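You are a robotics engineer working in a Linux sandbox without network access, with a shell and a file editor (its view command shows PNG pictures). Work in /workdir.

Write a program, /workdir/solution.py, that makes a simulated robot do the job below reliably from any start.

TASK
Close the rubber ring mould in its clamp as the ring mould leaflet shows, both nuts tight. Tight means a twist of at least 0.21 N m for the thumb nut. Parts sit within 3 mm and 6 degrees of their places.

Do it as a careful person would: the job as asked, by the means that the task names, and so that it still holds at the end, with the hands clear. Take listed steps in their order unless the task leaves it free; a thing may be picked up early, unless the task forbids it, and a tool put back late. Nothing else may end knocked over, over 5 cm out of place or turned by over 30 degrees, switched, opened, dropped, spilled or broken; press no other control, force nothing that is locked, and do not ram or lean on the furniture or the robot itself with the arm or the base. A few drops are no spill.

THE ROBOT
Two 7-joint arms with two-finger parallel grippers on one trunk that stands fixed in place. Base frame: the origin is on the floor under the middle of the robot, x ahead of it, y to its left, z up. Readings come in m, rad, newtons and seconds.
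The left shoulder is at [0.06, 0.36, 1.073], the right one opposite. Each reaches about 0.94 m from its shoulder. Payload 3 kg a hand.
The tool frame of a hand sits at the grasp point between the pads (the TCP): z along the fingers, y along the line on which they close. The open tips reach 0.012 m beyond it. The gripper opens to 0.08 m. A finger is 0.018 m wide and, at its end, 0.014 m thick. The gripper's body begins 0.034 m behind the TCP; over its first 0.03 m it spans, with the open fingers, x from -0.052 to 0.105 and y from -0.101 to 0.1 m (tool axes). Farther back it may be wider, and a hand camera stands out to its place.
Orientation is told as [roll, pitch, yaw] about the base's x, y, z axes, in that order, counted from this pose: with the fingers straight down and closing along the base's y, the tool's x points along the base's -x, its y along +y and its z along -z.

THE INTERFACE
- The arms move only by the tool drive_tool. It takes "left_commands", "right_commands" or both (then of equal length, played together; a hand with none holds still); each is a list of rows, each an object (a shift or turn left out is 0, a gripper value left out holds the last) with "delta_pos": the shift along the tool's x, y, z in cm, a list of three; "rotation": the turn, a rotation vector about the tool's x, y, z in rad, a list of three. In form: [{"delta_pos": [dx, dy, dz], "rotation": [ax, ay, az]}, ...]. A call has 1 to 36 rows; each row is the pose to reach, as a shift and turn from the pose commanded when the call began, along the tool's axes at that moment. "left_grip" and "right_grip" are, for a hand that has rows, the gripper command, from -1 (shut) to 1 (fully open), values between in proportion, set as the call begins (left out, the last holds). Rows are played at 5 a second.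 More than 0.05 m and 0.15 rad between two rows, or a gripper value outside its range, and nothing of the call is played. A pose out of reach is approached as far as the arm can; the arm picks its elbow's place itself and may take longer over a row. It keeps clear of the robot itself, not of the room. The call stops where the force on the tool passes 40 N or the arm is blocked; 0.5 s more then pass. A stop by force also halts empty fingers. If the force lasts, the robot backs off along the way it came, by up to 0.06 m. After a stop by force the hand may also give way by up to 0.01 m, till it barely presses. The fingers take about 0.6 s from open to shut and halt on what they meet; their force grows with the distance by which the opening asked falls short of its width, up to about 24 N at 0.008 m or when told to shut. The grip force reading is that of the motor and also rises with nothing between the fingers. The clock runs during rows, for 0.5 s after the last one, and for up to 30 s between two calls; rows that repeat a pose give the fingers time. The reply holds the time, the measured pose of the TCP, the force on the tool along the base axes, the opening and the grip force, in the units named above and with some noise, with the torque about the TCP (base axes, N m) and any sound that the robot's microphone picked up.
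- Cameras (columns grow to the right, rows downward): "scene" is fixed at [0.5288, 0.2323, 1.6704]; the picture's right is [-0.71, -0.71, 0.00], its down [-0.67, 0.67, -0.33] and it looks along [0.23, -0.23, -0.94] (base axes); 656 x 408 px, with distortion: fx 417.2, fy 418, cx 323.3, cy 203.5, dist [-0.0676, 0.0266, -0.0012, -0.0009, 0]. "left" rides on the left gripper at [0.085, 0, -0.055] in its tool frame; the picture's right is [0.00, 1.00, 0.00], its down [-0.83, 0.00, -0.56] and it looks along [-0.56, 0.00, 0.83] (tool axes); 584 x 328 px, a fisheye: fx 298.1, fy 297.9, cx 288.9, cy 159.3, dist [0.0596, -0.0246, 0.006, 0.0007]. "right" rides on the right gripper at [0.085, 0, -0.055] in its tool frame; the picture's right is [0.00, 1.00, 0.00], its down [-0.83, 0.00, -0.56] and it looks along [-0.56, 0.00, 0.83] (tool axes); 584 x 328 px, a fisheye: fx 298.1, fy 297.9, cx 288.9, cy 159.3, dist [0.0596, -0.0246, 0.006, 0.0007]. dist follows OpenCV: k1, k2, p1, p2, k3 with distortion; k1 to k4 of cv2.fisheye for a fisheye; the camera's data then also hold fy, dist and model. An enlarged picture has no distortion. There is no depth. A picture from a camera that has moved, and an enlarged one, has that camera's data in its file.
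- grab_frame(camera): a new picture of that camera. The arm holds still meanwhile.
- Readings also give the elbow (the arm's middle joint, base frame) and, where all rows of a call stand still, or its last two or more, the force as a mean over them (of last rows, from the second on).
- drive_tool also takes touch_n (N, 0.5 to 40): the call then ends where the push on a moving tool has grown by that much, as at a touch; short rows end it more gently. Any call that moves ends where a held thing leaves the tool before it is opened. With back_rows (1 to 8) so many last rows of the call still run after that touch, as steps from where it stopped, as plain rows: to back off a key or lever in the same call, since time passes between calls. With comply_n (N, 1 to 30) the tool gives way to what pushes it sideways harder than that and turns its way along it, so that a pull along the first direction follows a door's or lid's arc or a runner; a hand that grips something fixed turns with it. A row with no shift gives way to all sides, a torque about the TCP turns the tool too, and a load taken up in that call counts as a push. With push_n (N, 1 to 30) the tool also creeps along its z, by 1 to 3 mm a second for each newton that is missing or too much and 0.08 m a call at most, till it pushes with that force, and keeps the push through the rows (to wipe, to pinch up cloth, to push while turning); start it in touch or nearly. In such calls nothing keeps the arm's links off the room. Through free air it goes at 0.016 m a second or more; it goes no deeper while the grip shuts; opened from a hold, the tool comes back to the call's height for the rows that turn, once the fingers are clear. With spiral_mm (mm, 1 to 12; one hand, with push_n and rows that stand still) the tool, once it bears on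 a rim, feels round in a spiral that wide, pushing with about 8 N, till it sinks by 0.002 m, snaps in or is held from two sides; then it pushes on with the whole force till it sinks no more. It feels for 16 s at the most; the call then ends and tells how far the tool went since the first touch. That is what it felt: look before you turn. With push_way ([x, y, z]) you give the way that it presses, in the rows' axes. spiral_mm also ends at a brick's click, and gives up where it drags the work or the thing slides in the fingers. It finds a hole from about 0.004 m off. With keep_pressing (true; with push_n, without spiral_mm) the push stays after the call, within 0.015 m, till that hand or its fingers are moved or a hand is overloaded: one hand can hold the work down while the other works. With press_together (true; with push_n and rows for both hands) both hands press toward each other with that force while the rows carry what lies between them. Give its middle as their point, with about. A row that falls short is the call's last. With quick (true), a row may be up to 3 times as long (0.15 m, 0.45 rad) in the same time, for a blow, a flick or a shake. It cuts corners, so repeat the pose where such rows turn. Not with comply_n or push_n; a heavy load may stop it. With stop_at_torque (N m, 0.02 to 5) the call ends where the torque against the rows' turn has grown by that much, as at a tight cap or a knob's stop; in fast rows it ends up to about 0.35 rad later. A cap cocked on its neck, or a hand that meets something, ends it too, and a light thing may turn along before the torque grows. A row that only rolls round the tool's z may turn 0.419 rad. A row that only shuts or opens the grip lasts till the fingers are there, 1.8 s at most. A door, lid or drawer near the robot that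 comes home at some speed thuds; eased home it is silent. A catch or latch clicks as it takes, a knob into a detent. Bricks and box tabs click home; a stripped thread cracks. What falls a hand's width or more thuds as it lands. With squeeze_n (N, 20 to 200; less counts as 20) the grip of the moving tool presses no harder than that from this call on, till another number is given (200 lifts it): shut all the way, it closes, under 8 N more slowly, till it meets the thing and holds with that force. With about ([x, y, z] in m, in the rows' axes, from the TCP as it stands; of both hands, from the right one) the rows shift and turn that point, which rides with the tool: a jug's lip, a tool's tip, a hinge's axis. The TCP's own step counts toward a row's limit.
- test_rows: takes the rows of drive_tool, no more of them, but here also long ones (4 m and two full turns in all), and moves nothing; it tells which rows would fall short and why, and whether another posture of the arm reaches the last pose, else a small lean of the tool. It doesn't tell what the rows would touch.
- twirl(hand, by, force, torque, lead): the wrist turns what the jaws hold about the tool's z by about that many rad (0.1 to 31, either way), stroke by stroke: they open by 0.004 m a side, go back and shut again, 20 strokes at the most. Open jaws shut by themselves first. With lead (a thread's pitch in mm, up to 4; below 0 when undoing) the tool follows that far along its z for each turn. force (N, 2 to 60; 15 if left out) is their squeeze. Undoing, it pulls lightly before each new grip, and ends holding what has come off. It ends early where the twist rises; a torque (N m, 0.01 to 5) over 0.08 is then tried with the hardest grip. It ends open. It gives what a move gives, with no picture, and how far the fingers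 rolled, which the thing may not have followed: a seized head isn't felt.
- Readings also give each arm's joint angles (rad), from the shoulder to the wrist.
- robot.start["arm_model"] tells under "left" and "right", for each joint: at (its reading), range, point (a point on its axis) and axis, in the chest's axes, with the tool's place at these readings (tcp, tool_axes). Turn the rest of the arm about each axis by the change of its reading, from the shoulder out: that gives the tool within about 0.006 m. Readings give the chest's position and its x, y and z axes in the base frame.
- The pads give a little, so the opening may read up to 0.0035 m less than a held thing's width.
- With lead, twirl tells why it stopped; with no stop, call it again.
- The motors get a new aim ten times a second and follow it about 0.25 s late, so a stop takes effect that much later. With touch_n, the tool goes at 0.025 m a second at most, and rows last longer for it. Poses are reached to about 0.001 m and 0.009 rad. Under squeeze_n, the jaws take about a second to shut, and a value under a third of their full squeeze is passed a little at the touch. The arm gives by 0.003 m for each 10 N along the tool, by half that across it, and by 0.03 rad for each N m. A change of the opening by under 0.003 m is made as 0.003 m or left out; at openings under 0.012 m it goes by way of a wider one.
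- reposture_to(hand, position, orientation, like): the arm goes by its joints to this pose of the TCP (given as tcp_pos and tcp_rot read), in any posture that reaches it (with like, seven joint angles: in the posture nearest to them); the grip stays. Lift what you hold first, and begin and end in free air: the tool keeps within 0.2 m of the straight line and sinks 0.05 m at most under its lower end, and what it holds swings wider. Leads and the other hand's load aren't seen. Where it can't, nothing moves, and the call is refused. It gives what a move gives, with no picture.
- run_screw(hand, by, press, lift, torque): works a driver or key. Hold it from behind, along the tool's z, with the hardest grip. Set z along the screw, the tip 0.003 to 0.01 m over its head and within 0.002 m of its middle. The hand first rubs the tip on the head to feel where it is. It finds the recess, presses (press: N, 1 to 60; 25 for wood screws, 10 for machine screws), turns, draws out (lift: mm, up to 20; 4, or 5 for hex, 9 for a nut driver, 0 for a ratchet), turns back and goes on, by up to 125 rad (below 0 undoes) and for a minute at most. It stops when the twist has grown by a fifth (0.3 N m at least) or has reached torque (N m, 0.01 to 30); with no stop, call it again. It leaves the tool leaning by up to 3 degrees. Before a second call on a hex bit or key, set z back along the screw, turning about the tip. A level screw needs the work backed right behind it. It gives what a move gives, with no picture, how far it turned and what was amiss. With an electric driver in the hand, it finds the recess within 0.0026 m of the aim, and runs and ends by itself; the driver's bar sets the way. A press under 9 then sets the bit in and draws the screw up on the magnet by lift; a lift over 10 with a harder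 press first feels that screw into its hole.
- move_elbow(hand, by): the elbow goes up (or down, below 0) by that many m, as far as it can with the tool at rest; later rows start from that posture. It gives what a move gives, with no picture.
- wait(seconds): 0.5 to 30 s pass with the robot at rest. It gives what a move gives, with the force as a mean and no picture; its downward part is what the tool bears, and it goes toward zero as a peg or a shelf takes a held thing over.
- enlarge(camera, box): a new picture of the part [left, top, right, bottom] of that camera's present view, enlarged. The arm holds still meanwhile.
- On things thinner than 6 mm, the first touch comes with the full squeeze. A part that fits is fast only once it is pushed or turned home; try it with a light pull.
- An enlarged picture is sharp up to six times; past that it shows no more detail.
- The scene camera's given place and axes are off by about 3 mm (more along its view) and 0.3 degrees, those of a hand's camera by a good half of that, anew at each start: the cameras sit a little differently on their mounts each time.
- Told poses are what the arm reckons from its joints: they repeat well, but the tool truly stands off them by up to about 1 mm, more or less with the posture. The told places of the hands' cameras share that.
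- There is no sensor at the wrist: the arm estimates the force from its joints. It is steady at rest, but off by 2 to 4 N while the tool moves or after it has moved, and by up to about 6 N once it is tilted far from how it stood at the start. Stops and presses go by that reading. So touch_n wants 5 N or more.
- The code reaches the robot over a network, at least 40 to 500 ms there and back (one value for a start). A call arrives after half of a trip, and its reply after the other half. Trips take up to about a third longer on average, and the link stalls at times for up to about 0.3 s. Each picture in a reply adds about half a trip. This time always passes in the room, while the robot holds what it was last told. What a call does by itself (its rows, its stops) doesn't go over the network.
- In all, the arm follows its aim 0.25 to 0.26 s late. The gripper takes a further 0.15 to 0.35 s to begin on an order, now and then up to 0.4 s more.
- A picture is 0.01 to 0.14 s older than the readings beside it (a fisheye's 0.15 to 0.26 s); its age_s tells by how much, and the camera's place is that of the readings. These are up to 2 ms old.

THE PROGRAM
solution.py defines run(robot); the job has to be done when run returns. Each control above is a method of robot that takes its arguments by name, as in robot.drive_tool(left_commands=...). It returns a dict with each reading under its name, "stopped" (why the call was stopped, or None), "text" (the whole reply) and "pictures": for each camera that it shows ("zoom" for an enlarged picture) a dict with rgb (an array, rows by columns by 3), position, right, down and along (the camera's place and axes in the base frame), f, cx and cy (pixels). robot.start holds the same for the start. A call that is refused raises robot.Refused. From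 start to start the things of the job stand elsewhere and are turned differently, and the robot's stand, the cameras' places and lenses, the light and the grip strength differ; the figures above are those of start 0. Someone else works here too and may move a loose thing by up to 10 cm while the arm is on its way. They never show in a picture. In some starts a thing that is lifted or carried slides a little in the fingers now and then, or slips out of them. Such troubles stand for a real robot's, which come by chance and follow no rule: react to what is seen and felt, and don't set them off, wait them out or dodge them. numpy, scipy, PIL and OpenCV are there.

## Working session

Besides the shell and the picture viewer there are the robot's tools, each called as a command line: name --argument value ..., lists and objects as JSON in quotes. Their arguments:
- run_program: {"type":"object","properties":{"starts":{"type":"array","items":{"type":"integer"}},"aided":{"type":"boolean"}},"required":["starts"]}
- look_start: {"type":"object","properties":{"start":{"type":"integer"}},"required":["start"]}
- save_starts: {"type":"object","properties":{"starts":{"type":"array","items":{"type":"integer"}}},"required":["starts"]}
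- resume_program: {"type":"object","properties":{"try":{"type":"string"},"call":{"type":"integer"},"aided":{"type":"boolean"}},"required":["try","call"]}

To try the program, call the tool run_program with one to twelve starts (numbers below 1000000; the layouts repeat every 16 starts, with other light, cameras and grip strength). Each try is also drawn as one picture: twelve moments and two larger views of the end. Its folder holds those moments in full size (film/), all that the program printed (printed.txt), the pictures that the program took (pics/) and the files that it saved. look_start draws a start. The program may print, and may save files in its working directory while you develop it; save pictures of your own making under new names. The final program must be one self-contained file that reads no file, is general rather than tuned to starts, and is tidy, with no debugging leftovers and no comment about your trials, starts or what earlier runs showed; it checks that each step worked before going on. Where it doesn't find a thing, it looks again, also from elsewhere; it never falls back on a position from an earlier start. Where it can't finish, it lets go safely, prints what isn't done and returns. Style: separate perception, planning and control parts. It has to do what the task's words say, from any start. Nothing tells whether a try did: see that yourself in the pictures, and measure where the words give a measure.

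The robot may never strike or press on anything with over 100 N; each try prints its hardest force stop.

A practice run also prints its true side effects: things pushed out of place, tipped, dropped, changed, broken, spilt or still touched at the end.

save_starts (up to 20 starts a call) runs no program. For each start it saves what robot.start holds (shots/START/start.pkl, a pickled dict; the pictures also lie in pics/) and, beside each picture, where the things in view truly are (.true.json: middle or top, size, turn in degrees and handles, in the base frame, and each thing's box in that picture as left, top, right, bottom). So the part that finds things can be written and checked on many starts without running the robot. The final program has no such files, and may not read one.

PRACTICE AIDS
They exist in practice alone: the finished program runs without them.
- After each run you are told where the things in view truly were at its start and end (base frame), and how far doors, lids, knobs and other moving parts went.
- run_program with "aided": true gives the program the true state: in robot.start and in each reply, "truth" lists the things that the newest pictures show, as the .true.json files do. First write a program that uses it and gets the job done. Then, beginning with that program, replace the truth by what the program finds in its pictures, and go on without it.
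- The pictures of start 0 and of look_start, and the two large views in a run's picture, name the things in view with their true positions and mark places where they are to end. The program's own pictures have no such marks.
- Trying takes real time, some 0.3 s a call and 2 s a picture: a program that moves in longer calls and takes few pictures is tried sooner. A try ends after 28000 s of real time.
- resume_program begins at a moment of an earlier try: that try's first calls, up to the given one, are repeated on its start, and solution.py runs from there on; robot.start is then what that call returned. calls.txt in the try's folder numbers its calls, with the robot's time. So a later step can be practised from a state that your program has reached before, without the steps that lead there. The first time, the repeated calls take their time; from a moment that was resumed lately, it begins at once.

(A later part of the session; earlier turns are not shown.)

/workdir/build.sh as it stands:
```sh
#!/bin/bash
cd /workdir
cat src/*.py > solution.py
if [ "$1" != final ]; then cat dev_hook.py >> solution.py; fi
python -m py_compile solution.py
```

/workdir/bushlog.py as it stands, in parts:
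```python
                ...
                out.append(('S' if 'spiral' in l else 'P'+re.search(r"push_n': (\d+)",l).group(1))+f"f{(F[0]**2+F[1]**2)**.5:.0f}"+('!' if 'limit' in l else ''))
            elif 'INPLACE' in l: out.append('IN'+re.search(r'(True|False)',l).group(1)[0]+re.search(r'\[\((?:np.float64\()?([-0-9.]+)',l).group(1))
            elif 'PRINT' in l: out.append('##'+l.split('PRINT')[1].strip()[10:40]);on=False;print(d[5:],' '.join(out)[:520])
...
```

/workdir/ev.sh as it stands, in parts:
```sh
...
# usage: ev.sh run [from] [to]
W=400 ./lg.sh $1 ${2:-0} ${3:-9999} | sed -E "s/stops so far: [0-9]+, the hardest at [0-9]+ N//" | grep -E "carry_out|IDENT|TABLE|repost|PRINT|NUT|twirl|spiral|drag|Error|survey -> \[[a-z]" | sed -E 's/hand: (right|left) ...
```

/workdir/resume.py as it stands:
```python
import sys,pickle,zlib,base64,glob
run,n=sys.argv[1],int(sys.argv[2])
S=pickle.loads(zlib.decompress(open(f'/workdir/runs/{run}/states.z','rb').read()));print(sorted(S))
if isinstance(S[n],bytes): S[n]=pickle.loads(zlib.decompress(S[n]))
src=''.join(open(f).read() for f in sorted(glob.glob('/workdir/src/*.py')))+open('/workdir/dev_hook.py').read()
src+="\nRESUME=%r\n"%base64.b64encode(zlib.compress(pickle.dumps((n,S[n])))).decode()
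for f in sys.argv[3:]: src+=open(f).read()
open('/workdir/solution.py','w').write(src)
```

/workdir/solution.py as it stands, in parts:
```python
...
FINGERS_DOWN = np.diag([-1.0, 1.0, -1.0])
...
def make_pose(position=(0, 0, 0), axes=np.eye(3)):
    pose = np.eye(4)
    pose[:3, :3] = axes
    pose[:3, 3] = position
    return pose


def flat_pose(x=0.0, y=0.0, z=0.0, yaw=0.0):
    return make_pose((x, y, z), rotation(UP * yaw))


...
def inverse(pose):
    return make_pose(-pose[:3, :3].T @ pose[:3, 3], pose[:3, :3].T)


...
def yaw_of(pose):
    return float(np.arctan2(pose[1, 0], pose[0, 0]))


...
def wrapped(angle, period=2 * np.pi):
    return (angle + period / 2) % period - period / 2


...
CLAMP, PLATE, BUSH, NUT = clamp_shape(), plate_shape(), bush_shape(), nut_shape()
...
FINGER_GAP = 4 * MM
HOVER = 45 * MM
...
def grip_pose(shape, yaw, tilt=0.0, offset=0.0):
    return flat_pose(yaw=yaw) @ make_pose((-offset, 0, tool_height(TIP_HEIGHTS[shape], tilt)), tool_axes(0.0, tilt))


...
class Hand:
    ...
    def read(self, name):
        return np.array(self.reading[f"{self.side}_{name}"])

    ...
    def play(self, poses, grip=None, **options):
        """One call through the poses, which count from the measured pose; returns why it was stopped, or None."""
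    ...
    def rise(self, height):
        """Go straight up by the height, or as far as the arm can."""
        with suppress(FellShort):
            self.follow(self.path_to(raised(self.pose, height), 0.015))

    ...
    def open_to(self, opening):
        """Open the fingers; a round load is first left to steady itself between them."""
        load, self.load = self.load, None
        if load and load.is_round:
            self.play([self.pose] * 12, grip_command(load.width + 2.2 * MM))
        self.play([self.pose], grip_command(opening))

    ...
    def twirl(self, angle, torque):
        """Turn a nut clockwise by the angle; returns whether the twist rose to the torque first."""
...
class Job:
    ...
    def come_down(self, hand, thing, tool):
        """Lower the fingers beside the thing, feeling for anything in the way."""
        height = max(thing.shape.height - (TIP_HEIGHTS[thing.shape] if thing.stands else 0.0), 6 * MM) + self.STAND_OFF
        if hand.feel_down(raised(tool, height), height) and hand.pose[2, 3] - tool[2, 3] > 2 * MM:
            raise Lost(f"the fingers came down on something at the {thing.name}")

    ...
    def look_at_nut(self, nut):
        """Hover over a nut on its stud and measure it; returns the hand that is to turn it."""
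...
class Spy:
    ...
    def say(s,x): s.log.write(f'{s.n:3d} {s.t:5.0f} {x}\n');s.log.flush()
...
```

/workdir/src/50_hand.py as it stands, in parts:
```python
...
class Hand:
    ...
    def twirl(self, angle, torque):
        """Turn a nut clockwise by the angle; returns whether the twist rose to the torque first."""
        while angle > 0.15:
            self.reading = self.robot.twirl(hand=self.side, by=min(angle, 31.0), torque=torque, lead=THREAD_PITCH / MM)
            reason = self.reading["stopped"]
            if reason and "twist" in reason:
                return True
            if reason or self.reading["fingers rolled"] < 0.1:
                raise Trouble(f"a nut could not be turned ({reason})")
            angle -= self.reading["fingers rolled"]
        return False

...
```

```bash
cd /workdir && grep -E "ROLL|NUT ok|stop_at_torque|twirl|'name'" runs/021_start2/log.txt | sed -E "s/np.float64//g; s/'hand': '[a-z]*', //; s/, 'lead': 1.25//; s/n=0 //; s/the twist at the wrist rose to the torque asked for/ROSE/; s/stops so far[^N]*N//; s/p=\[[^]]*\]//; s/fingers rolled//" | cut -c1-420 | tail -42
```

```text
250   772     NUT ok=True play=0.64 [('press', [0.784, 0.792], 0, -75.0), ('thumb', [0.793, 0.808], 0, 129.0), ('thumb', [0.793, 0.808], 0, -178.0)]
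253   807   twirl r {'by': 4.5, 'torque': 0.1, 'force': 60}  F=[ 0.1 -0.9  0.9] Mz=0.12 w=44.3 j3=0.33 j7=-0.62 ez=1.24 | : 4.503 strokes: 3
256   812     NUT ok=True play=0.92 [('press', [0.784, 0.792], 0, -75.0), ('thumb', [0.793, 0.808], 0, 129.0), ('thumb', [0.792, 0.807], 0, -70.0)]
259   847   twirl r {'by': 9, 'torque': 0.1, 'force': 60}  F=[-0.4 -0.2 -0.2] Mz=-0.02 w=44.1 j3=0.09 j7=0.34 ez=1.28 | : 5.794 strokes: 4 stopped: ROSE
262   854     NUT ok=True play=-0.21 [('press', [0.784, 0.792], 0, -75.0), ('thumb', [0.792, 0.807], 0, 158.0), ('thumb', [0.792, 0.807], 0, -70.0)]
266   874   twirl r {'by': 3, 'torque': 0.15, 'force': 60}  F=[ 0.1 -0.5  0.1] Mz=-0.11 w=45.2 j3=0.24 j7=-0.55 ez=1.27 | : 0.454 strokes: 2 stopped: ROSE
269   881     NUT ok=True play=0.05 [('press', [0.784, 0.792], 0, -75.0), ('thumb', [0.792, 0.807], 0, 120.0), ('thumb', [0.792, 0.807], 0, -70.0)]
272   902   twirl r {'by': 3, 'torque': 0.2, 'force': 60}  F=[ 0.  -0.7  0. ] Mz=0.04 w=45.0 j3=-0.07 j7=1.37 ez=1.25 | : 0.977 strokes: 2 stopped: ROSE
275   910     NUT ok=True play=-0.16 [('press', [0.784, 0.792], 0, -75.0), ('thumb', [0.792, 0.807], 0, 120.0), ('thumb', [0.792, 0.807], 0, -146.0)]
279   929   twirl r {'by': 3, 'torque': 0.25, 'force': 60}  F=[ 0.8 -1.   0.5] Mz=0.05 w=43.3 j3=0.31 j7=-0.91 ez=1.27 | : 0.035 strokes: 2 stopped: ROSE
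282   936     NUT ok=True play=-0.25 [('press', [0.784, 0.792], 0, -75.0), ('thumb', [0.792, 0.807], 0, 119.0), ('thumb', [0.792, 0.807], 0, -146.0)]
285   953   twirl r {'by': 3, 'torque': 0.3, 'force': 60}  F=[ 0.5 -0.5 -0.3] Mz=0.25 w=43.3 j3=0.07 j7=0.62 ez=1.25 | : 0.035 strokes: 2 stopped: ROSE
288   960     NUT ok=True play=-0.03 [('press', [0.784, 0.792], 0, -75.0), ('thumb', [0.792, 0.807], 0, 120.0), ('thumb', [0.792, 0.807], 0, -149.0)]
291   977   twirl r {'by': 3, 'torque': 0.35, 'force': 60}  F=[-0.8 -0.4  0.4] Mz=0.13 w=43.3 j3=0.29 j7=-0.78 ez=1.27 | : 0.035 strokes: 2 stopped: ROSE
294   984     NUT ok=True play=-0.17 [('press', [0.784, 0.792], 0, -75.0), ('thumb', [0.792, 0.807], 0, 110.0), ('thumb', [0.792, 0.807], 0, -148.0)]
297  1005   twirl r {'by': 3, 'torque': 0.4, 'force': 60}  F=[ 0.2 -0.2 -0.5] Mz=0.05 w=45.2 j3=0.02 j7=0.90 ez=1.25 | : 0.681 strokes: 2 stopped: ROSE
300  1012     NUT ok=True play=-0.14 [('press', [0.784, 0.792], 0, -75.0), ('thumb', [0.792, 0.807], 0, 111.0), ('thumb', [0.792, 0.807], 0, -166.0)]
304  1031   twirl r {'by': 3, 'torque': 0.6, 'force': 60}  F=[-0.8  0.   0.3] Mz=0.10 w=43.3 j3=0.25 j7=-0.55 ez=1.27 | : 0.175 strokes: 2 stopped: ROSE
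308  1042     NUT ok=True play=-0.01 [('press', [0.784, 0.792], 0, -75.0), ('thumb', [0.792, 0.807], 0, 97.0), ('thumb', [0.792, 0.807], 0, -167.0)]
311  1055   twirl l {'by': 3, 'torque': 0.6, 'force': 60}  F=[-0.2 -0.9  0. ] Mz=-0.22 w=43.5 j3=-1.87 j7=-2.83 ez=1.15 | : 3.002 strokes: 2
316  1071     NUT ok=True play=-0.18 [('press', [0.784, 0.792], 0, -75.0), ('thumb', [0.792, 0.807], 0, 97.0), ('thumb', [0.792, 0.807], 0, -168.0)]
321  1079   drive_tool r n=7 {'stop_at_torque': 0.3}  F=[-0.4  0.5  0.2] Mz=-0.11 w=27.4 j3=0.17 j7=-0.59 ez=1.28 | stopped in row 3 (right hand): the torque grew by the amount asked; the commanded pose is now the measured one
321  1079    ROLL T=0.3 turned=9.3 gf=27.9 stopped in row 3 (right hand): the torque grew by the amount asked; the commanded pose is now the measured one
326  1088     NUT ok=True play=-0.33 [('press', [0.784, 0.792], 0, -75.0), ('thumb', [0.792, 0.807], 0, 96.0), ('thumb', [0.792, 0.807], 0, -168.0)]
332  1098   drive_tool r n=7 {'stop_at_torque': 0.4}  F=[ 0.  -1.3  0.3] Mz=-0.04 w=27.4 j3=-0.07 j7=0.95 ez=1.25 | stopped in row 4 (right hand): the torque grew by the amount asked; the commanded pose is now the measured one
332  1098    ROLL T=0.4 turned=12.5 gf=27.3 stopped in row 4 (right hand): the torque grew by the amount asked; the commanded pose is now the measured one
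337  1108     NUT ok=True play=-0.24 [('press', [0.784, 0.792], 0, -75.0), ('thumb', [0.792, 0.807], 0, 96.0), ('thumb', [0.792, 0.807], 0, -173.0)]
341  1116   drive_tool r n=7 {'stop_at_torque': 0.5}  F=[-10.3  -3.2  12.9] Mz=-0.05 w=27.9 j3=0.17 j7=-0.56 ez=1.28 | 
341  1116    ROLL T=0.5 turned=40.3 gf=26.9 None
347  1130     NUT ok=True play=0.08 [('press', [0.784, 0.792], 0, -75.0), ('thumb', [0.792, 0.807], 0, 90.0), ('thumb', [0.792, 0.807], 0, -173.0)]
351  1138   drive_tool l n=7 {'stop_at_torque': 0.7}  F=[ 0.  -2.  -1.5] Mz=0.30 w=27.4 j3=-2.08 j7=-0.70 ez=1.22 | 
351  1138    ROLL T=0.7 turned=40.0 gf=27.8 None
357  1153     NUT ok=True play=-0.13 [('press', [0.784, 0.792], 0, -75.0), ('thumb', [0.792, 0.807], 0, 90.0), ('thumb', [0.792, 0.807], 0, -176.0)]
361  1161   drive_tool r n=7 {'stop_at_torque': 1.0}  F=[-1.1  2.5 -2.7] Mz=0.07 w=27.4 j3=-0.03 j7=-0.57 ez=1.28 | 
361  1161    ROLL T=1.0 turned=40.6 gf=28.1 None
366  1170     NUT ok=True play=-0.14 [('press', [0.784, 0.792], 0, -75.0), ('thumb', [0.792, 0.807], 0, 85.0), ('thumb', [0.792, 0.807], 0, -176.0)]
366  1170 [{'name': 'thumb nut', 'centre': [0.592, -0.019, 0.799], 'size': [0.03, 0.03, 0.015], 'yaw': 85.0, 'tilt': 0, 'foot_top_z': [0.792, 0.807]}, {'name': 'thumb nut', 'centre': [0.563, 0.089, 0.799], 'size': [0.03, 0.03, 0.015], 'yaw': -176.0, 'tilt': 0, 'foot_top_z': [0.792, 0.807]}]
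```

```bash
cd /workdir && cat > /tmp/e3.py <<'E'

def down(job,nut):
    hand=job.look_at_nut(nut)
    yaw = yaw_of(nut.pose) + np.pi / 12
    yaw += np.round(wrapped(yaw_of(hand.pose @ make_pose(axes=FINGERS_DOWN)) - yaw) / NUT.period) * NUT.period
    job.come_down(hand, nut, flat_pose(*nut.position) @ grip_pose(NUT, yaw))
    return hand
def roll(job,spy,nut,T,step=0.02,n=30):
    hand=down(job,nut)
    hand.play([hand.pose],-1.0)
    p=hand.pose
    hand.play([p]*4);m0=hand.read('moment')[2];o=[]
    for k in range(n):
        hand.play([p@flat_pose(yaw=step*(k+1))]*3)
        o.append(round(float(hand.read('moment')[2]-m0),2))
        if abs(o[-1])>T: break
    spy.say(f'   ROLL T={T} turned={np.degrees(yaw_of(inverse(p)@hand.pose)):.1f} gf={hand.read("grip_force")} {o}')
    hand.open_to(NUT.width+4*FINGER_GAP);hand.play([hand.pose]*4);hand.rise(HOVER)
def experiment(job,spy):
    A,B=job.scene.nuts
    for nut,T,s,n in ((A,0.23,.015,20),(B,0.23,.015,20),(A,0.33,.02,20),(B,0.33,.02,20),(A,1,.06,14),(B,1,.06,14)):
        roll(job,spy,nut,T,s,n)
    job.look_at_nut(A)
E
python resume.py 031_start67 287 /tmp/e3.py && python -m py_compile solution.py
```

```text
[37, 55, 73, 92, 110, 127, 145, 163, 173, 187, 193, 232, 234, 240, 246, 259, 271, 287]
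```

resume_program --try "031_start67" --call 287 --aided true

```text
start 67: the program ran to its end; ended at 1424 s after 141 calls; force stops 0; side effects: none; picture: runs/033_start67/film.png
truly, at the start (base frame, m): mould clamp middle [0.559, -0.043, 0.776], turned 38.0 degrees; yellow mould half middle [0.479, 0.184, 0.748], turned -167.0 degrees; pink mould half middle [0.632, -0.213, 0.748], turned 62.0 degrees; pressure plate middle [0.608, 0.179, 0.744], turned 179.0 degrees; slim brass core middle [0.396, -0.037, 0.751], turned -170.0 degrees; stout brass core middle [0.689, -0.122, 0.751], turned 23.0 degrees; brass sprue bush middle [0.703, -0.001, 0.757], turned 166.0 degrees; thumb nut middle [0.564, 0.09, 0.747], turned 109.0 degrees; thumb nut middle [0.519, -0.217, 0.747], turned 164.0 degrees; black case middle [0.53, 0.26, 0.749], turned -94.0 degrees; orange case middle [0.62, 0.255, 0.749], turned -82.0 degrees; bush block middle [0.67, 0.09, 0.75], turned -90.0 degrees; white card box right side middle [0.568, 0.342, 0.741], turned to 0.0 degrees (shut 90.0, open 0.0); white card box right front ear middle [0.483, 0.342, 0.741], turned to -0.0 degrees (shut 90.0, open 0.0); white card box right back ear middle [0.651, 0.342, 0.741], turned to 0.0 degrees (shut 90.0, open 0.0); white card box right lid wing middle [0.732, 0.352, 0.741], turned to 0.0 degrees (shut 90.0, open 0.0)
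truly, at the end (base frame, m): mould clamp middle [0.556, -0.041, 0.776], turned 36.0 degrees; yellow mould half middle [0.557, -0.04, 0.76], turned 36.0 degrees; pink mould half middle [0.557, -0.04, 0.776], turned 35.0 degrees; pressure plate middle [0.557, -0.041, 0.788], turned 35.0 degrees; slim brass core middle [0.543, -0.05, 0.771], turned -176.0 degrees; stout brass core middle [0.57, -0.031, 0.771], turned 14.0 degrees; brass sprue bush middle [0.703, -0.001, 0.757], turned 166.0 degrees; thumb nut middle [0.602, -0.008, 0.799], turned 6.0 degrees; thumb nut middle [0.51, -0.073, 0.799], turned 97.0 degrees; bush block middle [0.67, 0.09, 0.75], turned -90.0 degrees; orange case middle [0.62, 0.255, 0.749], turned -82.0 degrees; black case middle [0.53, 0.26, 0.749], turned -94.0 degrees; ring mould leaflet middle [0.909, -0.01, 0.873], turned -71.0 degrees; white card box right side middle [0.568, 0.342, 0.741], turned to 0.0 degrees (shut 90.0, open 0.0); white card box right back ear middle [0.651, 0.342, 0.741], turned to 0.0 degrees (shut 90.0, open 0.0); white card box right front ear middle [0.483, 0.342, 0.741], turned to -0.0 degrees (shut 90.0, open 0.0)
truly, parts that move: white card box right side turns from 90 (shut) to 0 (open) degrees: 0 at the start, 0 to 0 on the way, 0 at the end; white card box right front ear turns from 90 (shut) to 0 (open) degrees: -0 at the start, -0 to -0 on the way, -0 at the end; white card box right back ear turns from 90 (shut) to 0 (open) degrees: 0 at the start, 0 to 0 on the way, 0 at the end; white card box right lid wing turns from 90 (shut) to 0 (open) degrees: 0 at the start, 0 to 0 on the way, 0 at the end; white card box inner wall turns from 90 (shut) to 0 (open) degrees: 0 at the start, 0 to 0 on the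 way, 0 at the end; white card box wall top turns from 90 (shut) to 0 (open) degrees: -0 at the start, -0 to -0 on the way, -0 at the end; white card box front wall turns from 90 (shut) to 0 (open) degrees: -0 at the start, -0 to -0 on the way, -0 at the end; white card box left front ear turns from 90 (shut) to 0 (open) degrees: -0 at the start, -0 to -0 on the way, -0 at the end
```

```bash
cd /workdir && ./build.sh && grep -E "ROLL|NUT ok|PRINT" runs/033_start67/log.txt | cut -c1-260
```

```text
289  1216     NUT ok=True play=0.38 [('press', [0.784, 0.792], 0, 38.0), ('thumb', [0.792, 0.807], 0, 36.0), ('thumb', [0.792, 0.807], 0, 131.0)]
295  1225    ROLL T=0.23 turned=1.2 gf=44.9 [-0.05, 0.32]
300  1235     NUT ok=True play=-0.25 [('press', [0.784, 0.792], 0, 38.0), ('thumb', [0.792, 0.807], 0, 34.0), ('thumb', [0.792, 0.807], 0, 131.0)]
318  1259    ROLL T=0.23 turned=12.0 gf=45.3 [0.12, 0.11, 0.19, 0.12, 0.17, 0.18, 0.13, 0.23, 0.15, 0.16, 0.17, 0.09, 0.16, 0.27]
323  1270     NUT ok=True play=0.26 [('press', [0.784, 0.792], 0, 37.0), ('thumb', [0.792, 0.807], 0, 35.0), ('thumb', [0.792, 0.807], 0, 124.0)]
347  1300    ROLL T=0.33 turned=22.3 gf=42.6 [-0.03, 0.05, -0.18, -0.05, -0.1, 0.13, -0.21, -0.18, -0.21, -0.12, -0.17, -0.17, -0.29, -0.07, 0.0, -0.17, -0.13, -0.06, -0.19, 0.07]
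352  1311     NUT ok=True play=-0.27 [('press', [0.784, 0.792], 0, 37.0), ('thumb', [0.792, 0.807], 0, 8.0), ('thumb', [0.792, 0.807], 0, 126.0)]
376  1342    ROLL T=0.33 turned=23.0 gf=45.0 [0.21, 0.11, 0.08, -0.01, -0.06, -0.33, -0.12, -0.09, -0.07, -0.06, -0.03, -0.08, -0.14, -0.14, -0.17, -0.13, -0.03, -0.05, -0.1, -0.18]
381  1352     NUT ok=True play=0.17 [('press', [0.784, 0.792], 0, 36.0), ('thumb', [0.792, 0.807], 0, 9.0), ('thumb', [0.792, 0.807], 0, 115.0)]
399  1376    ROLL T=1 turned=48.5 gf=45.6 [0.13, 0.06, -0.13, -0.34, -0.26, -0.15, 0.15, 0.51, 0.68, 0.22, 0.34, 0.41, 0.26, 0.05]
405  1390     NUT ok=True play=-0.27 [('press', [0.784, 0.792], 0, 36.0), ('thumb', [0.792, 0.807], 0, 6.0), ('thumb', [0.792, 0.807], 0, 115.0)]
423  1415    ROLL T=1 turned=48.0 gf=40.4 [0.38, 0.04, -0.03, -0.21, -0.22, -0.15, 0.24, 0.12, 0.25, 0.05, 0.21, 0.04, -0.03, -0.07]
428  1424     NUT ok=True play=0.15 [('press', [0.784, 0.792], 0, 35.0), ('thumb', [0.792, 0.807], 0, 6.0), ('thumb', [0.792, 0.807], 0, 97.0)]
```

```bash
cd /workdir && cat > /tmp/e3.py <<'E'

def down(job,nut):
    hand=job.look_at_nut(nut)
    yaw = yaw_of(nut.pose) + np.pi / 12
    yaw += np.round(wrapped(yaw_of(hand.pose @ make_pose(axes=FINGERS_DOWN)) - yaw) / NUT.period) * NUT.period
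    job.come_down(hand, nut, flat_pose(*nut.position) @ grip_pose(NUT, yaw))
    return hand
def roll(job,spy,nut,T,step=0.02,n=30):
    hand=down(job,nut)
    hand.play([hand.pose],-1.0)
    p=hand.pose
    hand.play([p]*6)
    r=hand.play([p@flat_pose(yaw=step*(i+1)) for i in range(n)],stop_at_torque=T)
    spy.say(f'   ROLL T={T} turned={np.degrees(yaw_of(inverse(p)@hand.pose)):.1f} gf={hand.read("grip_force")} {str(r)[:70]}')
    hand.open_to(NUT.width+4*FINGER_GAP);hand.play([hand.pose]*4);hand.rise(HOVER)
def experiment(job,spy):
    A,B=job.scene.nuts
    for T in (0.15,0.21,0.26,0.32,0.4,0.5,0.7):
        for nut in (A,B):
            roll(job,spy,nut,T,0.015,34)
    job.look_at_nut(A)
E
python resume.py 031_start67 287 /tmp/e3.py && python -m py_compile solution.py
```

```text
[37, 55, 73, 92, 110, 127, 145, 163, 173, 187, 193, 232, 234, 240, 246, 259, 271, 287]
```

resume_program --try "031_start67" --call 287 --aided true

```text
start 67: the program ran to its end; ended at 1526 s after 142 calls; force stops 0; side effects: none; picture: runs/034_start67/film.png
truly, at the start (base frame, m): mould clamp middle [0.559, -0.043, 0.776], turned 38.0 degrees; yellow mould half middle [0.479, 0.184, 0.748], turned -167.0 degrees; pink mould half middle [0.632, -0.213, 0.748], turned 62.0 degrees; pressure plate middle [0.608, 0.179, 0.744], turned 179.0 degrees; slim brass core middle [0.396, -0.037, 0.751], turned -170.0 degrees; stout brass core middle [0.689, -0.122, 0.751], turned 23.0 degrees; brass sprue bush middle [0.703, -0.001, 0.757], turned 166.0 degrees; thumb nut middle [0.564, 0.09, 0.747], turned 109.0 degrees; thumb nut middle [0.519, -0.217, 0.747], turned 164.0 degrees; black case middle [0.53, 0.26, 0.749], turned -94.0 degrees; orange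 case middle [0.62, 0.255, 0.749], turned -82.0 degrees; bush block middle [0.67, 0.09, 0.75], turned -90.0 degrees; white card box right side middle [0.568, 0.342, 0.741], turned to 0.0 degrees (shut 90.0, open 0.0); white card box right front ear middle [0.483, 0.342, 0.741], turned to -0.0 degrees (shut 90.0, open 0.0); white card box right back ear middle [0.651, 0.342, 0.741], turned to 0.0 degrees (shut 90.0, open 0.0); white card box right lid wing middle [0.732, 0.352, 0.741], turned to 0.0 degrees (shut 90.0, open 0.0)
truly, at the end (base frame, m): mould clamp middle [0.555, -0.04, 0.776], turned 34.0 degrees; yellow mould half middle [0.556, -0.04, 0.76], turned 34.0 degrees; pink mould half middle [0.557, -0.04, 0.776], turned 34.0 degrees; pressure plate middle [0.556, -0.04, 0.788], turned 34.0 degrees; brass sprue bush middle [0.703, -0.001, 0.757], turned 166.0 degrees; thumb nut middle [0.602, -0.009, 0.799], turned 7.0 degrees; thumb nut middle [0.509, -0.072, 0.799], turned 72.0 degrees; bush block middle [0.67, 0.09, 0.75], turned -90.0 degrees; orange case middle [0.62, 0.255, 0.749], turned -82.0 degrees; black case middle [0.53, 0.26, 0.749], turned -94.0 degrees; ring mould leaflet middle [0.909, -0.01, 0.873], turned -71.0 degrees; white card box right side middle [0.568, 0.342, 0.741], turned to 0.0 degrees (shut 90.0, open 0.0); white card box right back ear middle [0.651, 0.342, 0.741], turned to 0.0 degrees (shut 90.0, open 0.0); white card box right front ear middle [0.483, 0.342, 0.741], turned to -0.0 degrees (shut 90.0, open 0.0); white card box right lid wing middle [0.732, 0.352, 0.741], turned to 0.0 degrees (shut 90.0, open 0.0)
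truly, parts that move: white card box right side turns from 90 (shut) to 0 (open) degrees: 0 at the start, 0 to 0 on the way, 0 at the end; white card box right front ear turns from 90 (shut) to 0 (open) degrees: -0 at the start, -0 to -0 on the way, -0 at the end; white card box right back ear turns from 90 (shut) to 0 (open) degrees: 0 at the start, 0 to 0 on the way, 0 at the end; white card box right lid wing turns from 90 (shut) to 0 (open) degrees: 0 at the start, 0 to 0 on the way, 0 at the end
```

```bash
cd /workdir && ./build.sh && grep -E "ROLL|NUT ok|PRINT" runs/034_start67/log.txt | sed -E "s/\[0.7[0-9]*, 0.[78][0-9]*\], 0, //g" | cut -c1-160
```

```text
289  1216     NUT ok=True play=0.35 [('press', 38.0), ('thumb', 36.0), ('thumb', 131.0)]
294  1224    ROLL T=0.15 turned=0.0 gf=45.1 stopped in row 2 (left hand): the torque grew by the amount asked; the
299  1235     NUT ok=True play=-0.26 [('press', 38.0), ('thumb', 35.0), ('thumb', 131.0)]
304  1243    ROLL T=0.15 turned=0.2 gf=45.3 stopped in row 2 (left hand): the torque grew by the amount asked; the
309  1253     NUT ok=True play=0.22 [('press', 38.0), ('thumb', 35.0), ('thumb', 131.0)]
314  1261    ROLL T=0.21 turned=-0.1 gf=45.0 stopped in row 2 (left hand): the torque grew by the amount asked; the
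319  1271     NUT ok=True play=-0.25 [('press', 38.0), ('thumb', 35.0), ('thumb', 131.0)]
324  1279    ROLL T=0.21 turned=0.6 gf=44.6 stopped in row 2 (left hand): the torque grew by the amount asked; the
329  1290     NUT ok=True play=0.23 [('press', 37.0), ('thumb', 35.0), ('thumb', 131.0)]
334  1297    ROLL T=0.26 turned=0.2 gf=45.3 stopped in row 3 (left hand): the torque grew by the amount asked; the
339  1308     NUT ok=True play=0.10 [('press', 37.0), ('thumb', 34.0), ('thumb', 131.0)]
344  1320    ROLL T=0.26 turned=12.3 gf=45.1 stopped in row 16 (left hand): the torque grew by the amount asked; th
349  1330     NUT ok=True play=0.32 [('press', 37.0), ('thumb', 34.0), ('thumb', 129.0)]
354  1339    ROLL T=0.32 turned=1.0 gf=44.7 stopped in row 3 (left hand): the torque grew by the amount asked; the
359  1349     NUT ok=True play=-0.25 [('press', 37.0), ('thumb', 33.0), ('thumb', 129.0)]
364  1358    ROLL T=0.32 turned=2.9 gf=45.4 stopped in row 5 (left hand): the torque grew by the amount asked; the
369  1368     NUT ok=True play=0.23 [('press', 37.0), ('thumb', 33.0), ('thumb', 127.0)]
374  1376    ROLL T=0.4 turned=0.5 gf=44.9 stopped in row 3 (left hand): the torque grew by the amount asked; the
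379  1386     NUT ok=True play=-0.26 [('press', 37.0), ('thumb', 32.0), ('thumb', 127.0)]
384  1402    ROLL T=0.4 turned=28.6 gf=44.8 None
389  1411     NUT ok=True play=0.21 [('press', 36.0), ('thumb', 32.0), ('thumb', 108.0)]
394  1430    ROLL T=0.5 turned=28.4 gf=45.0 None
399  1442     NUT ok=True play=-0.23 [('press', 36.0), ('thumb', 14.0), ('thumb', 108.0)]
404  1460    ROLL T=0.5 turned=28.4 gf=44.9 None
409  1470     NUT ok=True play=0.21 [('press', 35.0), ('thumb', 13.0), ('thumb', 91.0)]
414  1487    ROLL T=0.7 turned=28.2 gf=44.9 None
419  1498     NUT ok=True play=-0.26 [('press', 35.0), ('thumb', 8.0), ('thumb', 91.0)]
424  1515    ROLL T=0.7 turned=29.0 gf=44.8 None
429  1526     NUT ok=True play=0.23 [('press', 34.0), ('thumb', 7.0), ('thumb', 72.0)]
```

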